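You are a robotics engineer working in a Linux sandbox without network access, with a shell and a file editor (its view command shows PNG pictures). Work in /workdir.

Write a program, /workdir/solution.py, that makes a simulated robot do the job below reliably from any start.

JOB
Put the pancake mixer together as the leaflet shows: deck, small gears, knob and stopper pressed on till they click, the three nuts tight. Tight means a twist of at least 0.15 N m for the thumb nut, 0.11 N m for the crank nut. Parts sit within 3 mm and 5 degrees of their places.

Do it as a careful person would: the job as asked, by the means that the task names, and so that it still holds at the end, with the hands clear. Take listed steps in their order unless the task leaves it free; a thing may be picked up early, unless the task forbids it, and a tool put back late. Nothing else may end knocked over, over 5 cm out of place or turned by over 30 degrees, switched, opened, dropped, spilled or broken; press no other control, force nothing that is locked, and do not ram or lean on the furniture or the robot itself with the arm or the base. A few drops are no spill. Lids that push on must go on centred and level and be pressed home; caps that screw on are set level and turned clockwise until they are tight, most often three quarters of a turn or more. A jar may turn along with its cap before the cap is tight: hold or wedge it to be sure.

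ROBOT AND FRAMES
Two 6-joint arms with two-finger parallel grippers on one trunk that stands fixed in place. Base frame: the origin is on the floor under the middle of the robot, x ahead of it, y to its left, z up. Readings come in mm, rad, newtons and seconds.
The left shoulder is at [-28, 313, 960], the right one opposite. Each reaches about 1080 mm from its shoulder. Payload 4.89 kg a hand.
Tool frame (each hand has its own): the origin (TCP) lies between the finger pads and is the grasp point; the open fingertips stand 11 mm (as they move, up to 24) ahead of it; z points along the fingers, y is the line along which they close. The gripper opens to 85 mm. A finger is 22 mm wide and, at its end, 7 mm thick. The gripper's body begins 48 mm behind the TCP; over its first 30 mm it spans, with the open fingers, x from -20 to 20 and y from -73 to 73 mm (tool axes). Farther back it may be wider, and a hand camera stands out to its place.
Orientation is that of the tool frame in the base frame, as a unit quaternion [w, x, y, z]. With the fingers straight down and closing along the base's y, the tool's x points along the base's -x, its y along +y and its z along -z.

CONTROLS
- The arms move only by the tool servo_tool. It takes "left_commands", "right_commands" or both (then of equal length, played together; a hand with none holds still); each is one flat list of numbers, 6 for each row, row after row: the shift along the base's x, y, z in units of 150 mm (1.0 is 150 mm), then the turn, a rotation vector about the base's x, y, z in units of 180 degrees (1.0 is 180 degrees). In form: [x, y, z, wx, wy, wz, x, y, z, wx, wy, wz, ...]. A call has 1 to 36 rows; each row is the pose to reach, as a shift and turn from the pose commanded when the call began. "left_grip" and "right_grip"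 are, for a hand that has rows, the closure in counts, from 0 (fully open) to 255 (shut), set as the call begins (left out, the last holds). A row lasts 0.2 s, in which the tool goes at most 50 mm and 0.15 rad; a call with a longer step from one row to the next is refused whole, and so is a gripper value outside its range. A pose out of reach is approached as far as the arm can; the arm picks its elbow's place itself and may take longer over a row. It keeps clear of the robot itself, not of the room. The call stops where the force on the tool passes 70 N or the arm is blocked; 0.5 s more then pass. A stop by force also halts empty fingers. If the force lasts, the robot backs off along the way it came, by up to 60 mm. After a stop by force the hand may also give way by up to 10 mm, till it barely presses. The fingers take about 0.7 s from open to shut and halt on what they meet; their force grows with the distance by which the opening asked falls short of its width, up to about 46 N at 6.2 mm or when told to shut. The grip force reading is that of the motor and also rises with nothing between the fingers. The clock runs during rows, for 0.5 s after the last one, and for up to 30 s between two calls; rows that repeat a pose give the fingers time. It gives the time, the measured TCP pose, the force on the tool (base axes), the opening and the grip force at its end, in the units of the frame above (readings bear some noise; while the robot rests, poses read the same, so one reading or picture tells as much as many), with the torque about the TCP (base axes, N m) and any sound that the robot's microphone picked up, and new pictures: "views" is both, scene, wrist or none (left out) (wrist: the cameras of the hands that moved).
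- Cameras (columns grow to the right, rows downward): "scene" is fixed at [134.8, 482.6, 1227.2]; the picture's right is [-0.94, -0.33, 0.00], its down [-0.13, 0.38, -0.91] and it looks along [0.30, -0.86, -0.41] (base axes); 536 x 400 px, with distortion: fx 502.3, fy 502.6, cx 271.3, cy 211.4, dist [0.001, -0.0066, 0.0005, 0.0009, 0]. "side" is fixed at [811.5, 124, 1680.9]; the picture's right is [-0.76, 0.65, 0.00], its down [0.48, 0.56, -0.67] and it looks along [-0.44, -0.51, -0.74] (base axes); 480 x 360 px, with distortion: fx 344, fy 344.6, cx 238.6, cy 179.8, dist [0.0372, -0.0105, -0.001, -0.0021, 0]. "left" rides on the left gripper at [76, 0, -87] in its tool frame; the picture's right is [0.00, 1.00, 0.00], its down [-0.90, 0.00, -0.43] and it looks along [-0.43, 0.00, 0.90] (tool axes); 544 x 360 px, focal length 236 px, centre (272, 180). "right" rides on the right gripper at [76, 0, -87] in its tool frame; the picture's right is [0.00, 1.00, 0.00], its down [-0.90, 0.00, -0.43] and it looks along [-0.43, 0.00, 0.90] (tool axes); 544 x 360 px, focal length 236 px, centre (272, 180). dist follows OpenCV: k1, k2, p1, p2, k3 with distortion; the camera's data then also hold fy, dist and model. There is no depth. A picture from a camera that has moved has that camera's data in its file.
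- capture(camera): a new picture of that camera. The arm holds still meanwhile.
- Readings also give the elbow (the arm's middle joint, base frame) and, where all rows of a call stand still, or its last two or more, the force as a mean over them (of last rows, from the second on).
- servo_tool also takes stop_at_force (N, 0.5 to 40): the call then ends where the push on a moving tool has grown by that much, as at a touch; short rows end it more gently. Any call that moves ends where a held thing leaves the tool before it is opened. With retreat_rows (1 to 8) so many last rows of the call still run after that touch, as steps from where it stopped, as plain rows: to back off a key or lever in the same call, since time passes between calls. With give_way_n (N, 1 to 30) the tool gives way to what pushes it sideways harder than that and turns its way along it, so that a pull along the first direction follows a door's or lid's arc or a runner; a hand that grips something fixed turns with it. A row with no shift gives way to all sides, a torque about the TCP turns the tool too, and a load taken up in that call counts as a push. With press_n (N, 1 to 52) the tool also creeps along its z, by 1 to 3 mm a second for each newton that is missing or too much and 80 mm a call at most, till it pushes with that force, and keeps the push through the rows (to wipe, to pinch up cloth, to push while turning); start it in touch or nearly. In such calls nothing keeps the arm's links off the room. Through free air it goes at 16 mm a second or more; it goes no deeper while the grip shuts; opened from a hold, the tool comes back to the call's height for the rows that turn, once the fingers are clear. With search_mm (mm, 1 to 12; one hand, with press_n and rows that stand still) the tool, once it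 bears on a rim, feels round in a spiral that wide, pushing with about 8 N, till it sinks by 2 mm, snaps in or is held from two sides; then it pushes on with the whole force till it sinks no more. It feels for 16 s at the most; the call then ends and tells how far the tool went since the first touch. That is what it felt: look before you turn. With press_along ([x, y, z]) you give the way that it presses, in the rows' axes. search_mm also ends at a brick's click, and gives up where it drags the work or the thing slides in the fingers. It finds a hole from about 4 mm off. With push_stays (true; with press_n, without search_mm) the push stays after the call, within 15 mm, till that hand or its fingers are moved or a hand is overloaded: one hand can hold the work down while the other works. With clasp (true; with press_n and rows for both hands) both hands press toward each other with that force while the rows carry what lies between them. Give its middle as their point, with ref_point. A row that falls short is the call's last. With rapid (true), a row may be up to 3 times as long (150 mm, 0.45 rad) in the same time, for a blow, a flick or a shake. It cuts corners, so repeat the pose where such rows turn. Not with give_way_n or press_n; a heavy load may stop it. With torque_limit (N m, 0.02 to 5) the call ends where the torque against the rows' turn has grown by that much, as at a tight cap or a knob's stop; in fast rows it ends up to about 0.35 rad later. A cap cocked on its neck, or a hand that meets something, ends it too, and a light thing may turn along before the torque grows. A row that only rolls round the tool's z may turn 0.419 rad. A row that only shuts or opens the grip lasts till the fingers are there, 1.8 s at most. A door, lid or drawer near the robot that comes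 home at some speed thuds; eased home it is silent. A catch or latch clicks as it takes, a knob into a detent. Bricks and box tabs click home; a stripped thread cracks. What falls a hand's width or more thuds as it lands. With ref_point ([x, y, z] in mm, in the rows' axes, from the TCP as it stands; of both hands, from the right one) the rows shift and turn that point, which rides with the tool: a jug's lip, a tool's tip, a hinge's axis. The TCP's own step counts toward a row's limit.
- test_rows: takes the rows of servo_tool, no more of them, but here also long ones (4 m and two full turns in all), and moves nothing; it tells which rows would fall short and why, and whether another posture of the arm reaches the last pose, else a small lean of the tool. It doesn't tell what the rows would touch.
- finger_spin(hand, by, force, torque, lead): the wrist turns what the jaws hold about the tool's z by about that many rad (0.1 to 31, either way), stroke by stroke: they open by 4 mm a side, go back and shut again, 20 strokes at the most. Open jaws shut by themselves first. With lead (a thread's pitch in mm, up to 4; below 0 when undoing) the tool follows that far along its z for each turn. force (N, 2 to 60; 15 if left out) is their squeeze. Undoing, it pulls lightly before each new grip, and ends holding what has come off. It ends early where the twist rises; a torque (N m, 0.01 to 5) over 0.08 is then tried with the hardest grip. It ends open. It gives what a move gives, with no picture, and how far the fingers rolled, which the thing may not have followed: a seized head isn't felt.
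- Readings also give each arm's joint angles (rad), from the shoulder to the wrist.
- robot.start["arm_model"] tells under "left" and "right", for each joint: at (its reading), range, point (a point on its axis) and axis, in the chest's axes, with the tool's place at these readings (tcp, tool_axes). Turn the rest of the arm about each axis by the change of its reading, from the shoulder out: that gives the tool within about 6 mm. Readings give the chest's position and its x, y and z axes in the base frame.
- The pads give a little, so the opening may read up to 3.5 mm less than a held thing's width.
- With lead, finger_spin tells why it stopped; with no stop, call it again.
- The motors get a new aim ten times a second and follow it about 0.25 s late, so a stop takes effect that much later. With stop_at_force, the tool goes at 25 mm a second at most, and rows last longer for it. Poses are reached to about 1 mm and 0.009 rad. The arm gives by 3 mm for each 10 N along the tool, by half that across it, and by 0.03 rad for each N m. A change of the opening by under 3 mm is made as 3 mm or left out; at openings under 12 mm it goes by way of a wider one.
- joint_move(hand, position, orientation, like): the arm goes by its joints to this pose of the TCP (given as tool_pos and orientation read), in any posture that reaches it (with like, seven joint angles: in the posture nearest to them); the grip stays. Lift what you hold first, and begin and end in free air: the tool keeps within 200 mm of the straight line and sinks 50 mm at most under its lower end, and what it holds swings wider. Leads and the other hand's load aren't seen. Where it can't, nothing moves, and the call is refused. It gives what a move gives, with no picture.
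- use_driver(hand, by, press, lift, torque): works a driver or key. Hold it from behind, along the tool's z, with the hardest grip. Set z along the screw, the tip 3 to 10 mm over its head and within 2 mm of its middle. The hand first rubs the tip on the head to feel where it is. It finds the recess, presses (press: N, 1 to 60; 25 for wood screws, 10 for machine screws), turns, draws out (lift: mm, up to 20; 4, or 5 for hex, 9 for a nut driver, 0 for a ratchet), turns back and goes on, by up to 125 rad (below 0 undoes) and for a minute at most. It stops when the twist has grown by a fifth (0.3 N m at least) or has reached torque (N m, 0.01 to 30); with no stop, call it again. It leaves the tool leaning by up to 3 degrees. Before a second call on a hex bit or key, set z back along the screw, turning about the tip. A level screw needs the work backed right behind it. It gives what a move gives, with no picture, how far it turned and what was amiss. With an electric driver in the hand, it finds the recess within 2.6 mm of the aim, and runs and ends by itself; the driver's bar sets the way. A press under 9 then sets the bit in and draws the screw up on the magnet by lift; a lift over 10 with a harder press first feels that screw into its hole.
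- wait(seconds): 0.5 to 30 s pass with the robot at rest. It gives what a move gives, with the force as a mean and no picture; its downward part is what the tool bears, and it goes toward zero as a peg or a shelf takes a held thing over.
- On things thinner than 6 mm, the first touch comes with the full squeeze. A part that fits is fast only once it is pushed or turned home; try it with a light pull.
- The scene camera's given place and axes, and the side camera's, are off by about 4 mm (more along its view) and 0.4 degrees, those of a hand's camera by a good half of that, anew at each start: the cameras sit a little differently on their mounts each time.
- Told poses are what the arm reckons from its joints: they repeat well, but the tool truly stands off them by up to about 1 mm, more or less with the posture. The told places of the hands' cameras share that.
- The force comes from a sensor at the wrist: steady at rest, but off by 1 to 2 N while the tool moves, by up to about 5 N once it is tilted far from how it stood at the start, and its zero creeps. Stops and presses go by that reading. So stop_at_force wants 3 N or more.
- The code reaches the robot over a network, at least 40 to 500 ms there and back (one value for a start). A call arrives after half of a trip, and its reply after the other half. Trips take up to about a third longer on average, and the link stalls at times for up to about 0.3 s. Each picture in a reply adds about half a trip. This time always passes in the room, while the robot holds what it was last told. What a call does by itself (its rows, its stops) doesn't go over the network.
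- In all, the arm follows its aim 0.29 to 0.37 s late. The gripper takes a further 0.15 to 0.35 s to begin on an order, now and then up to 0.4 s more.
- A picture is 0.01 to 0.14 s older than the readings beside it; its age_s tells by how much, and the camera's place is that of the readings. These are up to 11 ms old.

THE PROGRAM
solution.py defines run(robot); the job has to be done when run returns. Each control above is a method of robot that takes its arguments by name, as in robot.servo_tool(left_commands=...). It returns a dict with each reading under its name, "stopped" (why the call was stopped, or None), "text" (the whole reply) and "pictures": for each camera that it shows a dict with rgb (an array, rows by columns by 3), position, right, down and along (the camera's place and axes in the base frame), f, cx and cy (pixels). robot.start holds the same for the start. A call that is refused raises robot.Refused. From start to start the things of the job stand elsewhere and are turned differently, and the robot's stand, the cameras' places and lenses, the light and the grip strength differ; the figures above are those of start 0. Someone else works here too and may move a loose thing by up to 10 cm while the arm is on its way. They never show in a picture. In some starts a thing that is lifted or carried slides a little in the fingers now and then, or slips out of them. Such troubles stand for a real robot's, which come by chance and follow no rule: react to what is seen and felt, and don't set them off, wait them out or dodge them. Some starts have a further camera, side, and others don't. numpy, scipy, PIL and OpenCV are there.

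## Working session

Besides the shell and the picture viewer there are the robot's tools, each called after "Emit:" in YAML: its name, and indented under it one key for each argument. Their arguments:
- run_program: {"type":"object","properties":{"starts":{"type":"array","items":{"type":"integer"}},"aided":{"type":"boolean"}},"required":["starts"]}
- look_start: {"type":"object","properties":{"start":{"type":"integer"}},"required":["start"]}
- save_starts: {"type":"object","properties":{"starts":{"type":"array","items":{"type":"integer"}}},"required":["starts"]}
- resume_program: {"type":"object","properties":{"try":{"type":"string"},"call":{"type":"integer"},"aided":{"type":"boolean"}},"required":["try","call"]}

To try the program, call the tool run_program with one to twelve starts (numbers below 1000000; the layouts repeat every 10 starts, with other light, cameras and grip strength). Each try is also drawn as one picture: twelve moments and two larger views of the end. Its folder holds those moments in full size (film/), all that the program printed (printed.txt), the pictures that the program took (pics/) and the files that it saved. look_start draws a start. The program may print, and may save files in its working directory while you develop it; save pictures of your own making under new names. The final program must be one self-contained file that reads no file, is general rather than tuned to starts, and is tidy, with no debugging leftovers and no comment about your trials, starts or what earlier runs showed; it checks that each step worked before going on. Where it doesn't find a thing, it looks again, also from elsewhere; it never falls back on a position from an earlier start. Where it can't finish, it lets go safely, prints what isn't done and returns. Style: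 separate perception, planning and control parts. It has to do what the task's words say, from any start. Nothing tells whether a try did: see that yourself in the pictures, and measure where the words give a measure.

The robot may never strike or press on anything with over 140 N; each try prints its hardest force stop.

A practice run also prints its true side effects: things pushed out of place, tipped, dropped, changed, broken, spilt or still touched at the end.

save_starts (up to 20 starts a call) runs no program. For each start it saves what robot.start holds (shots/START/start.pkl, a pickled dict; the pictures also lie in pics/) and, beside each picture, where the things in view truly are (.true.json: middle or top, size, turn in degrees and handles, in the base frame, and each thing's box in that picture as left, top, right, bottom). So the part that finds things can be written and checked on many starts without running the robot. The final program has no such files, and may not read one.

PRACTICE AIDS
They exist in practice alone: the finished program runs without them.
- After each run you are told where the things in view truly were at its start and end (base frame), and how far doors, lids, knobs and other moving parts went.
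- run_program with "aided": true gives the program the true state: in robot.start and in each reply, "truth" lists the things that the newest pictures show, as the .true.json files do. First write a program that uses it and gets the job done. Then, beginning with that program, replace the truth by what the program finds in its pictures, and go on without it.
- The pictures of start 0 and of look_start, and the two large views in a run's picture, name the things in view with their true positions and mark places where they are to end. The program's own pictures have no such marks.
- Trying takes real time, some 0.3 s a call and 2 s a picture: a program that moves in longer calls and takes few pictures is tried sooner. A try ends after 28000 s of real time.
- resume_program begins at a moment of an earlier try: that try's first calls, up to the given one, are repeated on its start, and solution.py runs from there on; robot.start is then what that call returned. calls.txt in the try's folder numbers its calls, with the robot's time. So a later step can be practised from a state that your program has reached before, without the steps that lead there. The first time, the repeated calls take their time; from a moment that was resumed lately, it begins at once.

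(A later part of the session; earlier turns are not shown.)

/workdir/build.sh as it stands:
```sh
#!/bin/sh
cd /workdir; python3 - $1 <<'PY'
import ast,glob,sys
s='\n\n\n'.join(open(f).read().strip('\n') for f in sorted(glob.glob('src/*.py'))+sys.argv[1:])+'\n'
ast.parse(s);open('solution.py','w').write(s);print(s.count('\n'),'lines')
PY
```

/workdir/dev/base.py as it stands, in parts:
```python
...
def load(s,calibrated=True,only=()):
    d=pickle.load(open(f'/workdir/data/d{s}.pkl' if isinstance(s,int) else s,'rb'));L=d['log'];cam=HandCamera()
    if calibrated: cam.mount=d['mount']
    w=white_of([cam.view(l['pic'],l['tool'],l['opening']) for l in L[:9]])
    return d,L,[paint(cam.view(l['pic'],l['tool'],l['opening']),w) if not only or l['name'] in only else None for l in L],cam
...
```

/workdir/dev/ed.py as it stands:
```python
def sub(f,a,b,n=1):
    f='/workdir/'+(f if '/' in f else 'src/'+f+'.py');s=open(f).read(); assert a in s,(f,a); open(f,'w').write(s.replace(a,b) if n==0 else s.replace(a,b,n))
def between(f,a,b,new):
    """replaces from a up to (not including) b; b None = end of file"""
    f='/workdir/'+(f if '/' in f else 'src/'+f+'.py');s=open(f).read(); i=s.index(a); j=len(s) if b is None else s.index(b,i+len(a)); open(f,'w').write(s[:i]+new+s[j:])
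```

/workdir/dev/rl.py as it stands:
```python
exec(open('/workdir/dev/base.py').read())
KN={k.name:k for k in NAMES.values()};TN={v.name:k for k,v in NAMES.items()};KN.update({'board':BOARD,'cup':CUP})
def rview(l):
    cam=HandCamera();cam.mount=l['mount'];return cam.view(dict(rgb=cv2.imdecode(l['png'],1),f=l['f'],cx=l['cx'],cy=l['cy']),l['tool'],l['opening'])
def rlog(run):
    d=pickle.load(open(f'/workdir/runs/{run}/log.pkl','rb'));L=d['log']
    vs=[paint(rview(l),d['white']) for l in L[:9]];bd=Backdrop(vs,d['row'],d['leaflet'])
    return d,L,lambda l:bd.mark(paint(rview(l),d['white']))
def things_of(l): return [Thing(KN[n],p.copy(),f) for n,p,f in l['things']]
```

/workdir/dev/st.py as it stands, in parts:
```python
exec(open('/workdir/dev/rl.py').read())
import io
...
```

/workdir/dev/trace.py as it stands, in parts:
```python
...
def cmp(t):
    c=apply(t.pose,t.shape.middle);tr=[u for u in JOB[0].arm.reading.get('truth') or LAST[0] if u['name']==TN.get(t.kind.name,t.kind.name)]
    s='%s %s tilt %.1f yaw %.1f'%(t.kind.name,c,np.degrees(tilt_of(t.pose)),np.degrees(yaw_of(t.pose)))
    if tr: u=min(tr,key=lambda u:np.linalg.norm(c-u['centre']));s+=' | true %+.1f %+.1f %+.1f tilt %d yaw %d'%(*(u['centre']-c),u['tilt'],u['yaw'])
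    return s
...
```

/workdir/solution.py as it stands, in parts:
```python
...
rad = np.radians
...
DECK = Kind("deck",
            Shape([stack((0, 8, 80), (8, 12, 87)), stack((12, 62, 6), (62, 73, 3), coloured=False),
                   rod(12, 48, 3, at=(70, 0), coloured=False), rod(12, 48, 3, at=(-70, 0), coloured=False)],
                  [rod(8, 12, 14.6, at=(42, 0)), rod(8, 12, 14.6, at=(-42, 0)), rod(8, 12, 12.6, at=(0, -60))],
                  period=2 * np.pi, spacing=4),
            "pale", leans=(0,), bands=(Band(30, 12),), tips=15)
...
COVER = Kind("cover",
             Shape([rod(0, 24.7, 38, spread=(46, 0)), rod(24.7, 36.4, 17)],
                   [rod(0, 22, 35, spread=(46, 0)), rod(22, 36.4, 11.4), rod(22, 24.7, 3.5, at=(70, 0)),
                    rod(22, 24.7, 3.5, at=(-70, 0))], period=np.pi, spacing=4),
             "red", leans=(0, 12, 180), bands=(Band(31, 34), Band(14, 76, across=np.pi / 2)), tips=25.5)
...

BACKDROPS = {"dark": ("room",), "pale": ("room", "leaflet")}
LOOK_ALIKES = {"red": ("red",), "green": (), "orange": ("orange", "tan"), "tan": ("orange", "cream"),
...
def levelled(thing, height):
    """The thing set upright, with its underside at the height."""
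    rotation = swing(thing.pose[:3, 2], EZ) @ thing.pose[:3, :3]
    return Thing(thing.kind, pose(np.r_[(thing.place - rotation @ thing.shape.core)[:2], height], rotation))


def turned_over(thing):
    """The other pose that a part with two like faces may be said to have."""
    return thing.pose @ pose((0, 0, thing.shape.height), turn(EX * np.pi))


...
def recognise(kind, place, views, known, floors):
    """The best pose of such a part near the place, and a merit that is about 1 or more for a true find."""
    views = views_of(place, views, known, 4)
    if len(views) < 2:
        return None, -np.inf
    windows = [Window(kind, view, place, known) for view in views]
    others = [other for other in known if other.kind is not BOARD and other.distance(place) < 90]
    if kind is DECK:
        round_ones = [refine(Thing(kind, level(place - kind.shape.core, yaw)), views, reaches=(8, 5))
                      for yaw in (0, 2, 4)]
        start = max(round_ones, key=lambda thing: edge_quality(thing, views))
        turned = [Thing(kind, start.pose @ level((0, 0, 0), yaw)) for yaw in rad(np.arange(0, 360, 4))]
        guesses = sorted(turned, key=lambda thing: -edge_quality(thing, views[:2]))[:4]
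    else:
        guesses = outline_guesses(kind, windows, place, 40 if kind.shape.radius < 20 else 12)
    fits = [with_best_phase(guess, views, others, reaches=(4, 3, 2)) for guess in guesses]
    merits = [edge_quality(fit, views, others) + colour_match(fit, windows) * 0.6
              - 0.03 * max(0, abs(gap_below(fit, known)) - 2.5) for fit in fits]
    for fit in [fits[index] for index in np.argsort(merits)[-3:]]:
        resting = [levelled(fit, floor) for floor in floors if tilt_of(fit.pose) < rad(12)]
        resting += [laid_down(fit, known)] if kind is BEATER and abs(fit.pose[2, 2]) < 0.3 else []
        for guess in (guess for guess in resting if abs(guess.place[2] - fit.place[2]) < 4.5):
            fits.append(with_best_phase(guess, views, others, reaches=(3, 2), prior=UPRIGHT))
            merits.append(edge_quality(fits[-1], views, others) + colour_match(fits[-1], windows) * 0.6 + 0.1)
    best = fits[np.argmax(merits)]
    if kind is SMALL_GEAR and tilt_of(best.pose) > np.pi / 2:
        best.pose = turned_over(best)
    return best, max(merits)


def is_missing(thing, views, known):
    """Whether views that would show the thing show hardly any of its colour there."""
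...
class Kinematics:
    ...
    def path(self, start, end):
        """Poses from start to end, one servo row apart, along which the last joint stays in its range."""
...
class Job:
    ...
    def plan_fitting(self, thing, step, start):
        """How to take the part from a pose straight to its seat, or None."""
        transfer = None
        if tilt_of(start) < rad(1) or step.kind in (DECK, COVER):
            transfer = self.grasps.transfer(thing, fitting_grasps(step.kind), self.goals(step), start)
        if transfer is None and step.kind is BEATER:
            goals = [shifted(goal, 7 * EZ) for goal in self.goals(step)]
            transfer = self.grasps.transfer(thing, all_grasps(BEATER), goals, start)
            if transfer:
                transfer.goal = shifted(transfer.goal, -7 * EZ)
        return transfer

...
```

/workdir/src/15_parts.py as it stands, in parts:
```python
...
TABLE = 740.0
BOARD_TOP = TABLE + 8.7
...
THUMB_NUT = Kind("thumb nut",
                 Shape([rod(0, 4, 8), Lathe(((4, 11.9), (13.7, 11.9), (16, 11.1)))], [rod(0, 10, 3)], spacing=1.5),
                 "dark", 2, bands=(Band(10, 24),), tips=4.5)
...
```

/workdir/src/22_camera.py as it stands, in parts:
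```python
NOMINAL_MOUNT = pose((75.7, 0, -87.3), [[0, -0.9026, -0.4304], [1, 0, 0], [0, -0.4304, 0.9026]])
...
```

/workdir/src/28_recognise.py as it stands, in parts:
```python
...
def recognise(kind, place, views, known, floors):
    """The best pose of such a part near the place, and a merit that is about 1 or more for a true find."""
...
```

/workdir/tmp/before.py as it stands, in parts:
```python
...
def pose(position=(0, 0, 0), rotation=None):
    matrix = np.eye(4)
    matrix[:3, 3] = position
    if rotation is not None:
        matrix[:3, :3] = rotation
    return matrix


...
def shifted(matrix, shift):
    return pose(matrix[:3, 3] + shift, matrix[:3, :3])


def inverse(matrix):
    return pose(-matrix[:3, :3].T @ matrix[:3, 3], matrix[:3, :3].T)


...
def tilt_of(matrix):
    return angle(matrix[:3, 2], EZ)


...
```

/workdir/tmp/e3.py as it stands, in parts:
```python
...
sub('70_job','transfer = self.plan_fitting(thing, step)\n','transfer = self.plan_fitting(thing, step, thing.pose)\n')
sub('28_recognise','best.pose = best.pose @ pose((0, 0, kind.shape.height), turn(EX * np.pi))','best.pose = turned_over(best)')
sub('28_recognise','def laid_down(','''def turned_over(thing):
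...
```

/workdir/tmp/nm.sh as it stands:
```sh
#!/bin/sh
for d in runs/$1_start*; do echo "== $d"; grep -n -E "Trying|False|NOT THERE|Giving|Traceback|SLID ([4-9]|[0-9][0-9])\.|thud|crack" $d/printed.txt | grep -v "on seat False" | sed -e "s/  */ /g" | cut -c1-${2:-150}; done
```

Emit:
run_program:
  starts: [106,107,108,109,110,111]

```text
start 106: the program ran to its end; ended at 1718 s after 762 calls; force stops 0; side effects: none; picture: runs/024_start106/film.png
truly, at the start (base frame, mm): mixer bowl middle [402.0, -555.0, 792.0], turned -174.0 degrees; wire beater middle [463.0, -951.0, 802.0], turned -75.0 degrees; wire beater middle [629.0, -778.0, 756.0], turned 97.0 degrees; large gear wheel middle [359.0, -350.0, 774.0], turned -89.0 degrees; gear cover middle [358.0, -754.0, 767.0], turned 95.0 degrees; crank arm middle [457.0, -870.0, 763.0], turned -90.0 degrees; gear deck middle [501.0, -250.0, 785.0], turned 171.0 degrees; small gear middle [312.0, -117.0, 751.0], turned -17.0 degrees; small gear middle [453.0, -401.0, 751.0], turned -179.0 degrees; thumb nut middle [518.0, -838.0, 757.0], turned 179.0 degrees; thumb nut middle [574.0, -896.0, 750.0], turned 62.0 degrees; crank nut middle [307.0, -926.0, 753.0], turned 26.0 degrees; crank knob middle [461.0, -790.0, 764.0], turned -145.0 degrees; filler stopper middle [326.0, -265.0, 760.0], turned 135.0 degrees; plastic board middle [441.0, -253.0, 744.0], turned -89.0 degrees; leaflet middle [727.0, -531.0, 873.0], turned -94.0 degrees
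truly, at the end (base frame, mm): mixer bowl middle [398.0, -558.0, 792.0], turned 179.0 degrees; wire beater middle [413.0, -597.0, 815.0], turned -69.0 degrees; wire beater middle [384.0, -519.0, 815.0], turned 8.0 degrees; large gear wheel middle [398.0, -557.0, 875.0], turned -134.0 degrees; gear cover middle [398.0, -558.0, 868.0], turned 110.0 degrees; crank arm middle [374.0, -567.0, 902.0], turned -158.0 degrees; gear deck middle [398.0, -558.0, 874.0], turned 110.0 degrees; small gear middle [413.0, -597.0, 864.0], turned -175.0 degrees; small gear middle [384.0, -519.0, 864.0], turned -70.0 degrees; thumb nut middle [375.0, -492.0, 883.0], turned -164.0 degrees; thumb nut middle [422.0, -623.0, 883.0], turned -6.0 degrees; crank nut middle [398.0, -558.0, 909.0], turned -115.0 degrees; crank knob middle [346.0, -578.0, 914.0], turned -135.0 degrees; filler stopper middle [455.0, -537.0, 855.0], turned 95.0 degrees; plastic board middle [439.0, -820.0, 762.0], turned -90.0 degrees; leaflet middle [727.0, -531.0, 873.0], turned -94.0 degrees
The deck is in place.
The stopper is in place.
The beater is in place.
The beater is in place.
The small gear is in place.
The small gear is in place.
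The large gear is in place.
The cover is in place.
The thumb nut is in place.
The thumb nut is in place.
The crank arm is in place.
The crank nut is in place.
The knob is in place.
The mixer is put together.

start 107: the program ran to its end; ended at 1748 s after 730 calls; force stops 0; side effects: none; picture: runs/024_start107/film.png
truly, at the start (base frame, mm): mixer bowl middle [412.0, -462.0, 792.0], turned 132.0 degrees; wire beater middle [482.0, -644.0, 802.0], turned 128.0 degrees; wire beater middle [565.0, -703.0, 802.0], turned 91.0 degrees; large gear wheel middle [315.0, -261.0, 774.0], turned -102.0 degrees; gear cover middle [375.0, -731.0, 767.0], turned -86.0 degrees; crank arm middle [477.0, -815.0, 763.0], turned -86.0 degrees; gear deck middle [499.0, -80.0, 785.0], turned 31.0 degrees; small gear middle [309.0, -192.0, 751.0], turned 0.0 degrees; small gear middle [421.0, -274.0, 755.0], turned 72.0 degrees; thumb nut middle [555.0, -799.0, 757.0], turned -133.0 degrees; thumb nut middle [436.0, -892.0, 757.0], turned -51.0 degrees; crank nut middle [338.0, -912.0, 754.0], turned -8.0 degrees; crank knob middle [462.0, -715.0, 764.0], turned 102.0 degrees; filler stopper middle [526.0, -270.0, 760.0], turned 162.0 degrees; leaflet middle [732.0, -493.0, 873.0], turned -81.0 degrees; plastic board middle [456.0, -766.0, 762.0], turned -86.0 degrees
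truly, at the end (base frame, mm): mixer bowl middle [412.0, -463.0, 792.0], turned 131.0 degrees; wire beater middle [431.0, -500.0, 815.0], turned 141.0 degrees; wire beater middle [392.0, -425.0, 815.0], turned 109.0 degrees; large gear wheel middle [411.0, -463.0, 875.0], turned -140.0 degrees; gear cover middle [411.0, -463.0, 868.0], turned -62.0 degrees; crank arm middle [434.0, -451.0, 902.0], turned 28.0 degrees; gear deck middle [412.0, -463.0, 874.0], turned -62.0 degrees; small gear middle [392.0, -425.0, 864.0], turned -62.0 degrees; small gear middle [431.0, -500.0, 864.0], turned 29.0 degrees; thumb nut middle [445.0, -524.0, 883.0], turned -157.0 degrees; thumb nut middle [379.0, -401.0, 883.0], turned -9.0 degrees; crank nut middle [412.0, -463.0, 909.0], turned 175.0 degrees; crank knob middle [461.0, -437.0, 914.0], turned 129.0 degrees; filler stopper middle [359.0, -491.0, 855.0], turned 130.0 degrees; leaflet middle [732.0, -493.0, 873.0], turned -81.0 degrees; plastic board middle [444.0, -166.0, 744.0], turned -93.0 degrees
Trying again: the deck has slipped out of the fingers.
The deck is in place.
The stopper is in place.
The beater is in place.
The beater is in place.
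The small gear is in place.
The small gear is in place.
The large gear is in place.
Trying again: the cover has slipped out of the fingers.
The cover is in place.
The thumb nut is in place.
The thumb nut is in place.
The crank arm is in place.
The crank nut is in place.
The knob is in place.
The mixer is put together.

start 108: the program ran to its end; ended at 1671 s after 677 calls; force stops 0; side effects: none; picture: runs/024_start108/film.png
truly, at the start (base frame, mm): mixer bowl middle [484.0, -484.0, 792.0], turned 97.0 degrees; wire beater middle [599.0, -693.0, 802.0], turned -97.0 degrees; wire beater middle [488.0, -844.0, 802.0], turned -86.0 degrees; large gear wheel middle [424.0, -290.0, 774.0], turned 160.0 degrees; gear cover middle [425.0, -733.0, 767.0], turned -97.0 degrees; crank arm middle [510.0, -913.0, 763.0], turned 167.0 degrees; gear deck middle [532.0, -111.0, 785.0], turned -159.0 degrees; small gear middle [496.0, -280.0, 755.0], turned 100.0 degrees; small gear middle [335.0, -142.0, 746.0], turned 38.0 degrees; thumb nut middle [512.0, -771.0, 757.0], turned 26.0 degrees; thumb nut middle [593.0, -895.0, 757.0], turned -169.0 degrees; crank nut middle [365.0, -891.0, 757.0], turned -163.0 degrees; crank knob middle [543.0, -822.0, 764.0], turned 25.0 degrees; filler stopper middle [593.0, -342.0, 756.0], turned -177.0 degrees; plastic board middle [483.0, -191.0, 744.0], turned -93.0 degrees
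truly, at the end (base frame, mm): mixer bowl middle [484.0, -485.0, 792.0], turned 94.0 degrees; wire beater middle [472.0, -445.0, 815.0], turned -96.0 degrees; wire beater middle [496.0, -525.0, 815.0], turned -70.0 degrees; large gear wheel middle [485.0, -485.0, 875.0], turned 128.0 degrees; gear cover middle [484.0, -485.0, 868.0], turned -74.0 degrees; crank arm middle [460.0, -493.0, 902.0], turned -162.0 degrees; gear deck middle [484.0, -485.0, 874.0], turned 106.0 degrees; small gear middle [472.0, -445.0, 864.0], turned 62.0 degrees; small gear middle [496.0, -525.0, 864.0], turned -58.0 degrees; thumb nut middle [464.0, -418.0, 883.0], turned 26.0 degrees; thumb nut middle [504.0, -552.0, 883.0], turned -166.0 degrees; crank nut middle [484.0, -485.0, 909.0], turned -56.0 degrees; crank knob middle [431.0, -503.0, 914.0], turned 45.0 degrees; filler stopper middle [542.0, -468.0, 855.0], turned -97.0 degrees; plastic board middle [498.0, -782.0, 762.0], turned -97.0 degrees; leaflet middle [800.0, -448.0, 873.0], turned -86.0 degrees
Trying again: the deck has slid in the fingers.
The deck is in place.
The stopper is in place.
The beater is in place.
The beater is in place.
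The small gear is in place.
The small gear is in place.
The large gear is in place.
The cover is in place.
The thumb nut is in place.
The thumb nut is in place.
The crank arm is in place.
The crank nut is in place.
The knob is in place.
The mixer is put together.

start 109: the program ran to its end; ended at 1807 s after 740 calls; force stops 0; side effects: none; picture: runs/024_start109/film.png
truly, at the start (base frame, mm): mixer bowl middle [726.0, -105.0, 792.0], turned -31.0 degrees; wire beater middle [948.0, -408.0, 802.0], turned -79.0 degrees; wire beater middle [995.0, -173.0, 793.0], turned 85.0 degrees; large gear wheel middle [704.0, 119.0, 769.0], turned 154.0 degrees; gear cover middle [813.0, -320.0, 767.0], turned 108.0 degrees; crank arm middle [1076.0, -327.0, 763.0], turned 124.0 degrees; gear deck middle [484.0, 211.0, 785.0], turned -149.0 degrees; small gear middle [348.0, 84.0, 751.0], turned -114.0 degrees; small gear middle [601.0, 16.0, 755.0], turned -124.0 degrees; thumb nut middle [937.0, -482.0, 757.0], turned -117.0 degrees; thumb nut middle [969.0, -287.0, 757.0], turned -14.0 degrees; crank nut middle [1017.0, -393.0, 757.0], turned -40.0 degrees; crank knob middle [901.0, -441.0, 764.0], turned 19.0 degrees; filler stopper middle [496.0, 16.0, 760.0], turned -166.0 degrees; plastic board middle [523.0, 98.0, 744.0], turned -45.0 degrees; leaflet middle [894.0, 136.0, 873.0], turned -46.0 degrees
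truly, at the end (base frame, mm): mixer bowl middle [727.0, -107.0, 792.0], turned -18.0 degrees; wire beater middle [769.0, -107.0, 815.0], turned -33.0 degrees; wire beater middle [685.0, -108.0, 815.0], turned 84.0 degrees; large gear wheel middle [727.0, -107.0, 875.0], turned 157.0 degrees; gear cover middle [728.0, -108.0, 868.0], turned -179.0 degrees; crank arm middle [727.0, -133.0, 902.0], turned -89.0 degrees; gear deck middle [727.0, -107.0, 874.0], turned -179.0 degrees; small gear middle [769.0, -107.0, 864.0], turned -149.0 degrees; small gear middle [685.0, -108.0, 864.0], turned -119.0 degrees; thumb nut middle [797.0, -106.0, 883.0], turned -99.0 degrees; thumb nut middle [657.0, -108.0, 883.0], turned -44.0 degrees; crank nut middle [727.0, -107.0, 909.0], turned 57.0 degrees; crank knob middle [728.0, -163.0, 914.0], turned 49.0 degrees; filler stopper middle [726.0, -47.0, 855.0], turned -164.0 degrees; plastic board middle [926.0, -305.0, 762.0], turned -45.0 degrees; leaflet middle [894.0, 136.0, 873.0], turned -46.0 degrees
The deck is in place.
The stopper is in place.
The beater is in place.
The beater is in place.
The small gear is in place.
The small gear is in place.
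The large gear is in place.
The cover is in place.
The thumb nut is in place.
The thumb nut is in place.
The crank arm is in place.
The crank nut is in place.
The knob is in place.
The mixer is put together.

start 110: the program ran to its end; ended at 1598 s after 718 calls; force stops 0; side effects: none; picture: runs/024_start110/film.png
truly, at the start (base frame, mm): mixer bowl middle [429.0, -407.0, 792.0], turned -101.0 degrees; wire beater middle [624.0, -718.0, 756.0], turned -82.0 degrees; wire beater middle [344.0, -844.0, 802.0], turned -84.0 degrees; large gear wheel middle [544.0, -244.0, 774.0], turned 21.0 degrees; gear cover middle [346.0, -622.0, 767.0], turned -135.0 degrees; crank arm middle [507.0, -861.0, 762.0], turned -92.0 degrees; gear deck middle [528.0, -71.0, 785.0], turned 63.0 degrees; small gear middle [342.0, -14.0, 755.0], turned -117.0 degrees; small gear middle [355.0, -129.0, 755.0], turned 115.0 degrees; thumb nut middle [417.0, -756.0, 757.0], turned 124.0 degrees; thumb nut middle [401.0, -820.0, 757.0], turned -27.0 degrees; crank nut middle [462.0, -591.0, 757.0], turned 17.0 degrees; crank knob middle [481.0, -749.0, 764.0], turned 135.0 degrees; filler stopper middle [461.0, -257.0, 760.0], turned -154.0 degrees; plastic board middle [438.0, -147.0, 744.0], turned -94.0 degrees
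truly, at the end (base frame, mm): mixer bowl middle [430.0, -405.0, 792.0], turned -102.0 degrees; wire beater middle [453.0, -371.0, 815.0], turned 134.0 degrees; wire beater middle [406.0, -440.0, 815.0], turned 17.0 degrees; large gear wheel middle [430.0, -405.0, 875.0], turned 24.0 degrees; gear cover middle [431.0, -406.0, 868.0], turned -125.0 degrees; crank arm middle [507.0, -861.0, 762.0], turned -92.0 degrees; gear deck middle [430.0, -405.0, 874.0], turned 55.0 degrees; small gear middle [406.0, -440.0, 864.0], turned -169.0 degrees; small gear middle [453.0, -371.0, 864.0], turned -169.0 degrees; thumb nut middle [470.0, -347.0, 883.0], turned 150.0 degrees; thumb nut middle [407.0, -828.0, 757.0], turned -34.0 degrees; crank nut middle [462.0, -591.0, 757.0], turned 17.0 degrees; crank knob middle [481.0, -749.0, 764.0], turned 135.0 degrees; filler stopper middle [479.0, -439.0, 855.0], turned 126.0 degrees; plastic board middle [439.0, -720.0, 762.0], turned -90.0 degrees
The deck is in place.
Trying again: the fingers did not get hold of the stopper.
The stopper is in place.
The beater is in place.
The beater is in place.
The small gear is in place.
The small gear is in place.
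The large gear is in place.
The cover is in place.
The thumb nut is in place.
Giving up: the thumb nut could not be fitted. Not done: thumb nut, crank arm, crank nut, knob.

start 111: the program ran to its end; ended at 1834 s after 735 calls; force stops 0; side effects: none; picture: runs/024_start111/film.png
truly, at the start (base frame, mm): mixer bowl middle [467.0, -539.0, 792.0], turned 174.0 degrees; wire beater middle [336.0, -728.0, 802.0], turned -97.0 degrees; wire beater middle [529.0, -795.0, 802.0], turned -90.0 degrees; large gear wheel middle [322.0, -330.0, 774.0], turned -145.0 degrees; gear cover middle [356.0, -875.0, 767.0], turned -77.0 degrees; crank arm middle [508.0, -943.0, 763.0], turned -64.0 degrees; gear deck middle [510.0, -129.0, 785.0], turned 61.0 degrees; small gear middle [424.0, -298.0, 755.0], turned 149.0 degrees; small gear middle [356.0, -177.0, 755.0], turned -99.0 degrees; thumb nut middle [556.0, -704.0, 757.0], turned -6.0 degrees; thumb nut middle [382.0, -686.0, 757.0], turned 97.0 degrees; crank nut middle [573.0, -859.0, 753.0], turned 160.0 degrees; crank knob middle [588.0, -906.0, 752.0], turned -84.0 degrees; filler stopper middle [497.0, -279.0, 760.0], turned -133.0 degrees; plastic board middle [446.0, -232.0, 744.0], turned -99.0 degrees; leaflet middle [740.0, -531.0, 873.0], turned -89.0 degrees
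truly, at the end (base frame, mm): mixer bowl middle [468.0, -538.0, 792.0], turned 175.0 degrees; wire beater middle [489.0, -502.0, 815.0], turned -8.0 degrees; wire beater middle [447.0, -574.0, 815.0], turned -136.0 degrees; large gear wheel middle [468.0, -539.0, 875.0], turned 152.0 degrees; gear cover middle [468.0, -538.0, 868.0], turned -120.0 degrees; crank arm middle [446.0, -526.0, 902.0], turned 149.0 degrees; gear deck middle [468.0, -538.0, 874.0], turned 60.0 degrees; small gear middle [489.0, -502.0, 864.0], turned -180.0 degrees; small gear middle [447.0, -574.0, 864.0], turned -90.0 degrees; thumb nut middle [503.0, -478.0, 883.0], turned -83.0 degrees; thumb nut middle [433.0, -599.0, 883.0], turned 94.0 degrees; crank nut middle [468.0, -538.0, 909.0], turned 147.0 degrees; crank knob middle [420.0, -511.0, 914.0], turned -64.0 degrees; filler stopper middle [520.0, -568.0, 855.0], turned -163.0 degrees; leaflet middle [740.0, -531.0, 873.0], turned -89.0 degrees; plastic board middle [446.0, -232.0, 744.0], turned -99.0 degrees
The deck is in place.
The stopper is in place.
The beater is in place.
The beater is in place.
The small gear is in place.
The small gear is in place.
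The large gear is in place.
The cover is in place.
The thumb nut is in place.
The thumb nut is in place.
The crank arm is in place.
The crank nut is in place.
The knob is in place.
The mixer is put together.
```

```bash
cd /workdir; ls runs/024_start110 runs/024_start110/pics | head -20; ls runs/024_start110/pics | wc -l; sed -n '1,3p' runs/024_start110/calls.txt | cut -c1-250; wc -l runs/024_start110/calls.txt; sed -n '440,560p' runs/024_start110/calls.txt | cut -c1-130
```

```text
runs/024_start110:
calls.txt
film
film.png
pics
printed.txt
solution.py

runs/024_start110/pics:
000_left.json
000_left.png
000_right.json
000_right.png
000_scene.json
000_scene.png
000_side.json
000_side.png
005_right.json
005_right.png
008_right.json
436
1 6.9 s servo_tool
2 8.0 s servo_tool
3 10.5 s servo_tool
718 runs/024_start110/calls.txt
440 1005.5 s servo_tool
441 1007.9 s servo_tool
442 1009.1 s servo_tool
443 1010.6 s servo_tool
444 1012.9 s servo_tool
445 1015.1 s servo_tool
446 1016.4 s servo_tool
447 1019.9 s servo_tool
448 1021.2 s servo_tool
449 1022.8 s servo_tool
450 1025.8 s servo_tool
451 1027.9 s servo_tool
452 1030.0 s servo_tool
453 1033.7 s servo_tool
454 1035.0 s servo_tool
455 1036.3 s servo_tool
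456 1038.6 s servo_tool
457 1040.7 s servo_tool
458 1042.4 s servo_tool
459 1046.0 s servo_tool
460 1047.3 s servo_tool
461 1048.6 s servo_tool
462 1050.9 s servo_tool
463 1053.0 s servo_tool
464 1054.3 s servo_tool
465 1057.8 s servo_tool
466 1059.0 s servo_tool
467 1060.3 s servo_tool
468 1065.2 s servo_tool
469 1069.3 s servo_tool
470 1070.7 s servo_tool
471 1074.4 s servo_tool
472 1075.7 s servo_tool
473 1077.0 s servo_tool
474 1081.8 s servo_tool
475 1085.9 s servo_tool
476 1087.2 s servo_tool
477 1090.7 s servo_tool
478 1092.0 s servo_tool
479 1093.2 s servo_tool
480 1098.1 s servo_tool
481 1100.4 s servo_tool
482 1101.5 s servo_tool
483 1104.4 s servo_tool
484 1105.7 s servo_tool
485 1107.2 s servo_tool
486 1108.2 s servo_tool
487 1109.3 s servo_tool
488 1110.4 s servo_tool
489 1111.3 s servo_tool
490 1112.8 s servo_tool
491 1114.1 s servo_tool
492 1117.5 s servo_tool
493 1118.3 s servo_tool
494 1121.8 s servo_tool
495 1122.7 s servo_tool
496 1126.1 s servo_tool
497 1127.0 s servo_tool
498 1133.1 s servo_tool
499 1134.0 s servo_tool
500 1139.2 s servo_tool
501 1140.1 s servo_tool
502 1143.8 s servo_tool
503 1144.7 s servo_tool
504 1152.0 s servo_tool
505 1152.9 s servo_tool
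506 1155.4 s servo_tool
507 1157.1 s servo_tool
508 1158.4 s servo_tool
509 1159.3 s servo_tool
510 1160.5 s servo_tool
511 1161.6 s servo_tool
512 1162.4 s servo_tool
513 1163.6 s servo_tool
514 1166.1 s servo_tool
515 1168.8 s servo_tool
516 1170.0 s servo_tool
517 1171.3 s servo_tool
518 1175.0 s servo_tool
519 1175.9 s servo_tool
520 1179.5 s servo_tool
521 1180.4 s servo_tool
522 1185.7 s servo_tool
523 1186.6 s servo_tool
524 1194.0 s servo_tool
525 1194.9 s servo_tool
526 1197.5 s servo_tool
527 1199.0 s servo_tool
528 1200.5 s servo_tool
529 1201.3 s servo_tool
530 1202.5 s servo_tool
531 1203.6 s servo_tool
532 1204.7 s servo_tool
533 1205.9 s servo_tool
534 1208.4 s servo_tool
535 1211.1 s servo_tool
536 1212.2 s servo_tool
537 1213.5 s servo_tool
538 1217.4 s servo_tool
539 1218.3 s servo_tool
540 1221.9 s servo_tool
541 1222.8 s servo_tool
542 1228.0 s servo_tool
543 1228.9 s servo_tool
544 1236.4 s servo_tool
545 1237.2 s servo_tool
546 1239.8 s servo_tool
547 1241.5 s servo_tool
548 1242.8 s servo_tool
549 1243.7 s servo_tool
550 1244.8 s servo_tool
551 1245.9 s servo_tool
552 1246.8 s servo_tool
553 1248.0 s servo_tool
554 1250.5 s servo_tool
555 1253.1 s servo_tool
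556 1254.4 s servo_tool
557 1255.7 s servo_tool
558 1259.6 s servo_tool
559 1260.5 s servo_tool
560 1264.1 s servo_tool
```

View /workdir/runs/024_start110/film.png

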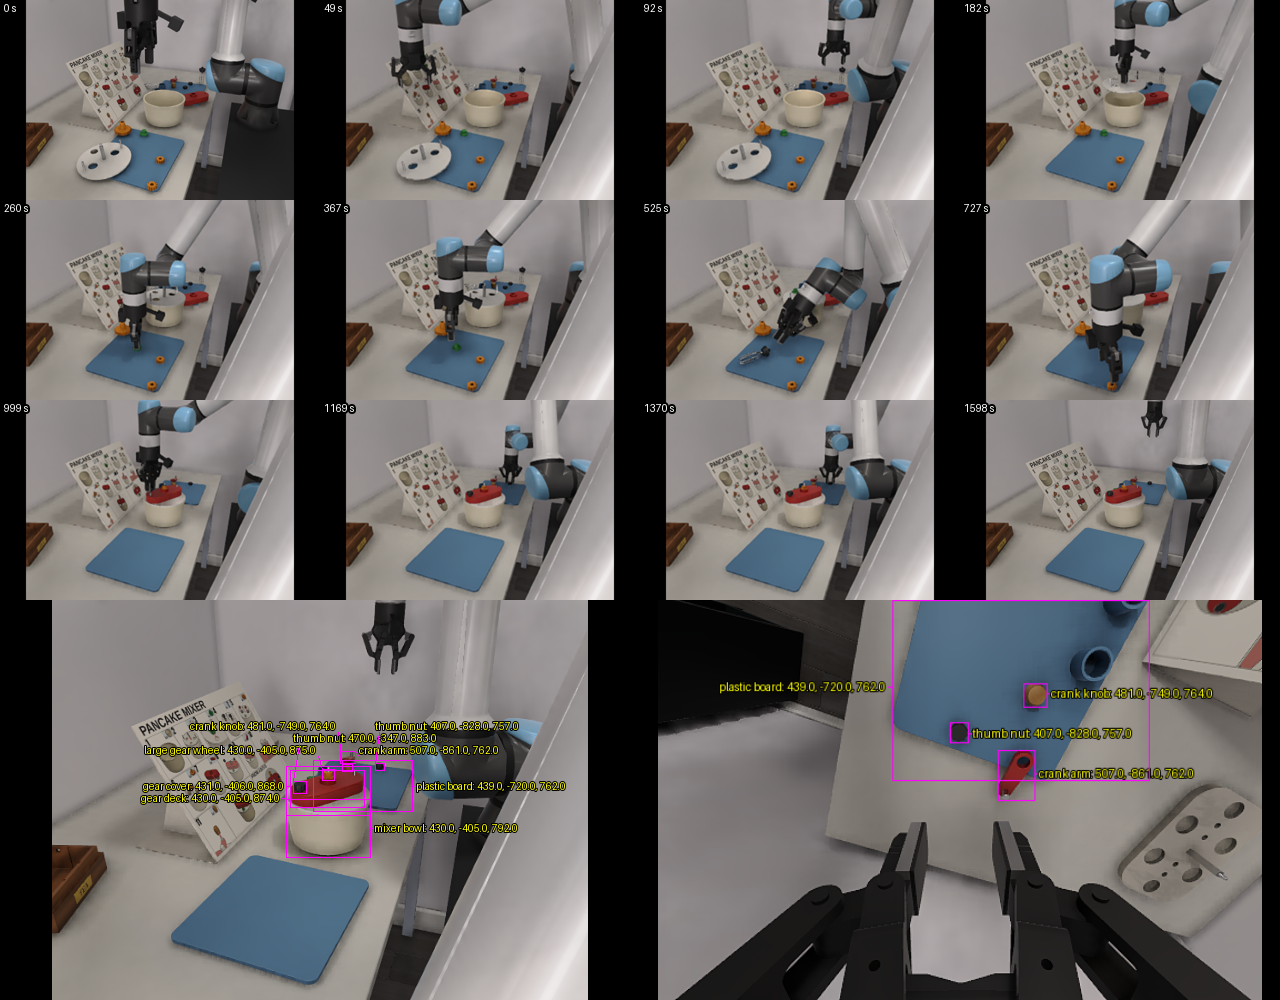

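```bash
cd /workdir && ./build.sh dev/trace.py
```

```text
2575 lines
```

Emit:
run_program:
  starts: [110]
  aided: true

```text
start 110: the program ran to its end; ended at 1685 s after 765 calls; force stops 0; side effects: none; picture: runs/025_start110/film.png
truly, at the start (base frame, mm): mixer bowl middle [429.0, -407.0, 792.0], turned -101.0 degrees; wire beater middle [624.0, -718.0, 756.0], turned -82.0 degrees; wire beater middle [344.0, -844.0, 802.0], turned -84.0 degrees; large gear wheel middle [544.0, -244.0, 774.0], turned 21.0 degrees; gear cover middle [346.0, -622.0, 767.0], turned -135.0 degrees; crank arm middle [507.0, -861.0, 762.0], turned -92.0 degrees; gear deck middle [528.0, -71.0, 785.0], turned 63.0 degrees; small gear middle [342.0, -14.0, 755.0], turned -117.0 degrees; small gear middle [355.0, -129.0, 755.0], turned 115.0 degrees; thumb nut middle [417.0, -756.0, 757.0], turned 124.0 degrees; thumb nut middle [401.0, -820.0, 757.0], turned -27.0 degrees; crank nut middle [462.0, -591.0, 757.0], turned 17.0 degrees; crank knob middle [481.0, -749.0, 764.0], turned 135.0 degrees; filler stopper middle [461.0, -257.0, 760.0], turned -154.0 degrees; plastic board middle [438.0, -147.0, 744.0], turned -94.0 degrees
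truly, at the end (base frame, mm): mixer bowl middle [420.0, -401.0, 792.0], turned -95.0 degrees; wire beater middle [441.0, -365.0, 815.0], turned 128.0 degrees; wire beater middle [399.0, -437.0, 815.0], turned 21.0 degrees; large gear wheel middle [420.0, -401.0, 875.0], turned 23.0 degrees; gear cover middle [420.0, -401.0, 868.0], turned -120.0 degrees; crank arm middle [398.0, -388.0, 902.0], turned 149.0 degrees; gear deck middle [420.0, -401.0, 874.0], turned 60.0 degrees; small gear middle [399.0, -437.0, 864.0], turned -164.0 degrees; small gear middle [441.0, -365.0, 864.0], turned -165.0 degrees; thumb nut middle [454.0, -340.0, 883.0], turned 152.0 degrees; thumb nut middle [385.0, -462.0, 883.0], turned -17.0 degrees; crank nut middle [420.0, -401.0, 909.0], turned 35.0 degrees; crank knob middle [372.0, -373.0, 914.0], turned 179.0 degrees; filler stopper middle [472.0, -431.0, 855.0], turned -170.0 degrees; plastic board middle [438.0, -147.0, 744.0], turned -94.0 degrees; leaflet middle [700.0, -456.0, 873.0], turned -91.0 degrees
0.130 op 24.4 stopped in row 7 (right hand): the tor 
[1530 #697]     regrip {} [ 419.7 -400.8  929.5] roll -2.80 F [ 0.1 -1.4 -1.4] tq 0.050 op 24.0  
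[1531 #698]     tighten {'press_n': 12} [ 419.7 -400.8  929.4] roll -2.70 F [-4.2 -0.4 17. ] tq 0.230 op 24.0  
[1532 #699]     tighten {'press_n': 12} [ 419.7 -400.8  929.4] roll -2.64 F [-2.8 -0.9 11.7] tq 0.250 op 24.0  
[1548 #708]   assembly True 3 moved [0.6, -0.2] -0.2 q 0.61  true -0.1 -0.2 -0.0 tilt 0 yaw 60
[1548 #708] on seat True crank nut [ 420.  -400.9  908.1] tilt 1.3 yaw 15.5 | true -0.0 -0.1 +0.9 tilt 0 yaw 35 q 0.55 in deck [ 0.   0.1 62.6] -45.0
[1548 #708] CHECK crank nut True
The crank nut is in place.
[1567 #714]   assembly True 3 moved [-0.4, 0.1] 0.0 q 0.62  true +0.2 -0.3 -0.0 tilt 0 yaw 60
[1567 #714] crank crank arm [ 400.6 -384.2  901. ] tilt 2.4 yaw 139.2 | true +0.4 +0.2 +1.0 tilt 2 yaw 139 in deck 78.7
[1567 #714] ADVANCE knob (resume call 715)
[1567 #716] swing crank arm 11.3
[1584 #722]     swing {} [ 377.3 -364.3  926.2] roll 0.47 F [ 0.4 -0.4 -1.5] tq 0.030 op 10.0  
[1604 #731]   assembly True 3 moved [0.0, -0.3] 0.2 q 0.56  true +0.2 +0.1 -0.0 tilt 0 yaw 60
[1604 #731] crank crank arm [ 398.  -388.5  901.3] tilt 2.2 yaw 150.2 | true +0.0 +0.5 +0.7 tilt 2 yaw 150 in deck 89.5
[1622 #737] inspect True knob [ 481.3 -748.6  762.6] tilt 0.6 yaw 0.3 | true -0.3 -0.4 +1.4 tilt 0 yaw 135 merits [110.6]
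[1622 #738] take knob band 0 pitch 0 off 0 depth 9.0 open 40.5 goal [ 372.2 -373.8  898.2] tilt 2
[1636 #743]     take {} [ 481.3 -749.3  781.4] roll 0.12 F [ 0.5  0.2 -1.5] tq 0.040 op 25.6  
[1654 #752]     lower_into {'stop_at_force': 5.0} [ 372.5 -372.7  932.2] roll -0.01 F [ 1.1 -0.3  0. ] tq 0.050 op 25.6 stopped in row 13 (right hand): the fo 
[1654 #752]       at [0.3 0.2 0.3]
[1655 #753]     press {'press_n': 15} [ 372.6 -372.7  931.4] roll -0.01 F [-2.7  0.6 14.8] tq 0.050 op 25.6  
[1657 #754]     press {'press_n': 30} [ 373.3 -372.6  922.7] roll -0.01 F [-1.8  0.8 18.6] tq 0.020 op 25.6  heard: snap
[1658 #755]   lowered [ 1.2  0.1 -9. ]
[1681 #763]   assembly True 3 moved [-0.2, -0.1] -0.0 q 0.58  true +0.4 -0.1 -0.0 tilt 0 yaw 60
[1681 #763] crank crank arm [ 397.5 -387.7  901.6] tilt 2.2 yaw 149.8 | true +0.5 -0.3 +0.4 tilt 2 yaw 149 in deck 89.2
[1681 #763] on seat True knob [ 372.4 -373.1  911.8] tilt 2.1 yaw 44.8 | true -0.4 +0.1 +2.2 tilt 2 yaw 179 q 0.70 in deck [ 1.  54.2 59.5] -15.8
[1681 #763] CHECK knob True
The knob is in place.
The mixer is put together.
```

```bash
cd /workdir; cat runs/024_start110/pics/505_right.json | head -c 600; echo; python3 - <<'EOF'
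import json,glob,numpy as np,cv2
np.set_printoptions(precision=1,suppress=True)
ims=[]
for f in sorted(glob.glob('runs/024_start110/pics/*_right.json')):
    n=int(f.split('/')[-1][:3])
    if 490<=n<=552:
        d=json.load(open(f));print(n,np.array(d['position']),np.round(d['along'],2))
        if 499<=n<=531:
            im=cv2.imread(f.replace('.json','.png'));cv2.putText(im,str(n),(5,25),0,0.8,(0,255,255),2);ims.append(im)
ims=ims[:12];ims+=[0*ims[0]]*(-len(ims)%3)
cv2.imwrite('tmp/a.png',np.vstack([np.hstack(ims[i:i+3]) for i in range(0,len(ims),3)]))
EOF
tmp/nm.sh 025; grep -n "thumb nut" runs/025_start110/printed.txt | cut -c1-200
```

```text
543 [ 463.6 -485.1 1036. ] [ 0.   0.7 -0.7]
545 [ 391.6 -337.5 1070.8] [ 0.4 -0.1 -0.9]
547 [ 467.7 -213.2 1033.9] [-0.  -0.7 -0.7]
549 [ 452.1 -860.5  912.9] [-0.3  0.3 -0.9]
551 [ 374.4 -761.4  911.9] [ 0.2 -0.4 -0.9]
== runs/025_start110
82:Trying again: the fingers did not get hold of the small gear.
1:[  98 #50] stock [('deck', 6), ('cover', 0), ('large gear', 0), ('crank arm', 12), ('beater', 0), ('beater', 86), ('knob', 0), ('stopper', 0), ('small gear', 0), ('small gear', 0), ('thumb nut', 0),
119:[ 942 #401] ADVANCE thumb nut (resume call 402)
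120:[ 961 #407] inspect True thumb nut [ 417.3 -755.8  756.7] tilt 0.0 yaw 0.0 | true -0.3 -0.2 +0.3 tilt 0 yaw 124 merits [93.6]
121:[ 961 #408] take thumb nut band 0 pitch 0 off 0 depth 5.5 open 38 goal [ 470.1 -350.4  875.2] tilt 0
153:[1106 #480] on seat True thumb nut [ 471.9 -349.4  882.3] tilt 1.3 yaw 36.7 | true +0.1 -0.6 +0.7 tilt 0 yaw 143 q 0.69 in deck [69.8  0.2 36.8] -15.0
154:[1106 #480] CHECK thumb nut True
155:The thumb nut is in place.
156:[1106 #480] ADVANCE thumb nut (resume call 481)
157:[1124 #486] inspect True thumb nut [ 401.4 -819.9  755.6] tilt 0.7 yaw 0.0 | true -0.4 -0.1 +1.4 tilt 0 yaw -27 merits [96.5]
158:[1124 #487] take thumb nut band 0 pitch 0 off 0 depth 5.5 open 38 goal [ 385.3 -459.2  875.2] tilt 0
188:[1260 #557] on seat True thumb nut [ 384.9 -461.8  882.2] tilt 1.6 yaw 30.6 | true +0.1 -0.2 +0.8 tilt 0 yaw -17 q 0.68 in deck [-70.6   0.2  36.7] -30.0
189:[1260 #557] CHECK thumb nut True
190:The thumb nut is in place.cat: runs/024_start110/pics/505_right.json: No such file or directory
Traceback (most recent call last):
  File "<stdin>", line 10, in <module>
IndexError: list index out of range
```

View /workdir/tmp/a.png

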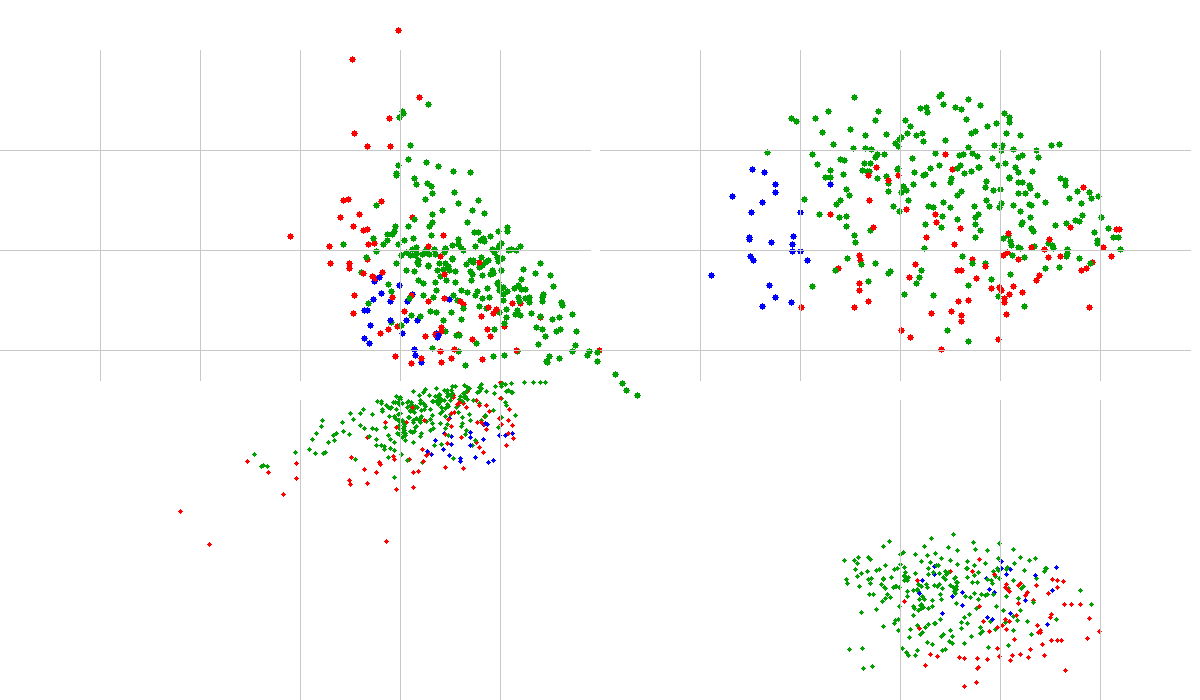

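```bash
cd /workdir/dev && cat > t28.py <<'EOF'
exec(open('/workdir/dev/rl.py').read())
import json,glob
np.set_printoptions(precision=1,suppress=True,linewidth=200)
d,L,mk=rlog('025_start110')
def cam(f):
    j=json.load(open(f));return pose(j['position'],np.column_stack([j['right'],j['down'],j['along']]))
fs=sorted(glob.glob('/workdir/runs/025_start110/pics/*_right.json'))[1:]
rel=inverse(L[0]['tool'])@cam(fs[0]);e=(cam(fs[0])-L[0]['tool']@NOMINAL_MOUNT)[:3,3];print('e',e)
l0=[l for l in L if l['n']==486][0];known=things_of(l0);nut=[t for t in known if t.kind is THUMB_NUT and not t.fitted][0];known.remove(nut)
fs=sorted(glob.glob('/workdir/runs/024_start110/pics/*_right.json'))
group=[]
for f in fs:
    n=int(f.split('/')[-1][:3]);c=cam(f)
    if n<540: continue
    tool=shifted(c,-e)@inverse(NOMINAL_MOUNT)
    if c[1,3]<-700 and 895<c[2,3]<960:
        group.append((n,mk(dict(l0,png=np.fromfile(f.replace('.json','.png'),np.uint8),tool=tool))))
        p=cv2.imread(f.replace('.json','.png'))[...,::-1];group[-1]=(n,mk(dict(l0,png=cv2.imencode('.png',p)[1],tool=tool)))
        if len(group)==3:
            t,m=recognise(THUMB_NUT,np.array([404,-824,757.]),[v for _,v in group],known,[TABLE,BOARD_TOP])
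            print([n for n,_ in group],t and (t.place,'tilt %.1f'%np.degrees(tilt_of(t.pose)),'%.2f'%m))
    else: group=[]
EOF
timeout 300 python3 t28.py
```

```text
e [ 0.5 -1.3  0.1]
[572, 574, 576] (array([ 407.3, -826.9,  755.3]), 'tilt 1.2', '1.01')
[592, 594, 597] (array([ 406.8, -826.5,  755.2]), 'tilt 0.9', '0.98')
[613, 615, 617] (array([ 406.6, -827.3,  755.2]), 'tilt 0.7', '0.98')
[634, 636, 638] (array([ 406.2, -826.2,  756.7]), 'tilt 0.0', '0.97')
[654, 656, 658] (array([ 405.9, -826.7,  755.1]), 'tilt 1.9', '1.00')
[675, 677, 679] (array([ 406.9, -827. ,  755.3]), 'tilt 0.6', '1.00')
[695, 697, 700] (array([ 406.9, -827.1,  755.1]), 'tilt 0.6', '1.00')
[716, 718, 720] (array([ 406.4, -826.9,  756.7]), 'tilt 0.0', '0.99')
[736, 739, 741] (array([ 407.6, -826.9,  755.2]), 'tilt 1.1', '1.02')
[757, 759, 761] (array([ 407.4, -827.3,  755.1]), 'tilt 1.1', '1.00')
```

```bash
cd /workdir && python3 - <<'EOF'
import sys;sys.path.insert(0,'dev')
from ed import *
sub('28_recognise','''        best.pose = turned_over(best)
    return best, max(merits)''','''        best.pose = turned_over(best)
    floor = min(floors, key=lambda height: abs(height - best.pose[2, 3]))
    if kind not in (DECK, COVER) and tilt_of(best.pose) < STANDING and abs(floor - best.pose[2, 3]) < 3.5:
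        best = levelled(best, floor)
    return best, max(merits)''')
sub('28_recognise','BACKDROPS = {','STANDING = rad(4)\nBACKDROPS = {')
sub('28_recognise','''    """The best pose of such a part near the place, and a merit that is about 1 or more for a true find."""''','''    """The best pose of such a part near the place, and a merit that is about 1 or more for a true find.

    A small part cannot rest at a slight tilt, so one that seems to is taken to stand upright.
    """''')
sub('70_job','if tilt_of(start) < rad(1) or step.kind','if tilt_of(start) < STANDING or step.kind')
EOF
./build.sh && grep -n '.\{121,\}' solution.py; (cd dev && timeout 300 python3 t28.py); rm -rf keep/src_026; cp -r src keep/src_026; cp solution.py keep/solution_026.py; md5sum solution.py
```

```text
2470 lines
e [ 0.5 -1.3  0.1]
[572, 574, 576] (array([ 407.3, -826.9,  756.7]), 'tilt 0.0', '1.01')
[592, 594, 597] (array([ 406.8, -826.5,  756.7]), 'tilt 0.0', '0.98')
[613, 615, 617] (array([ 406.6, -827.3,  756.7]), 'tilt 0.0', '0.98')
[634, 636, 638] (array([ 406.2, -826.2,  756.7]), 'tilt 0.0', '0.97')
[654, 656, 658] (array([ 405.9, -826.7,  756.7]), 'tilt 0.0', '1.00')
[675, 677, 679] (array([ 406.9, -827. ,  756.7]), 'tilt 0.0', '1.00')
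[695, 697, 700] (array([ 406.9, -827.1,  756.7]), 'tilt 0.0', '1.00')
[716, 718, 720] (array([ 406.4, -826.9,  756.7]), 'tilt 0.0', '0.99')
[736, 739, 741] (array([ 407.6, -826.9,  756.7]), 'tilt 0.0', '1.02')
[757, 759, 761] (array([ 407.4, -827.3,  756.7]), 'tilt 0.0', '1.00')
c164702ea07539233eb545e41bd8c737  solution.py
```

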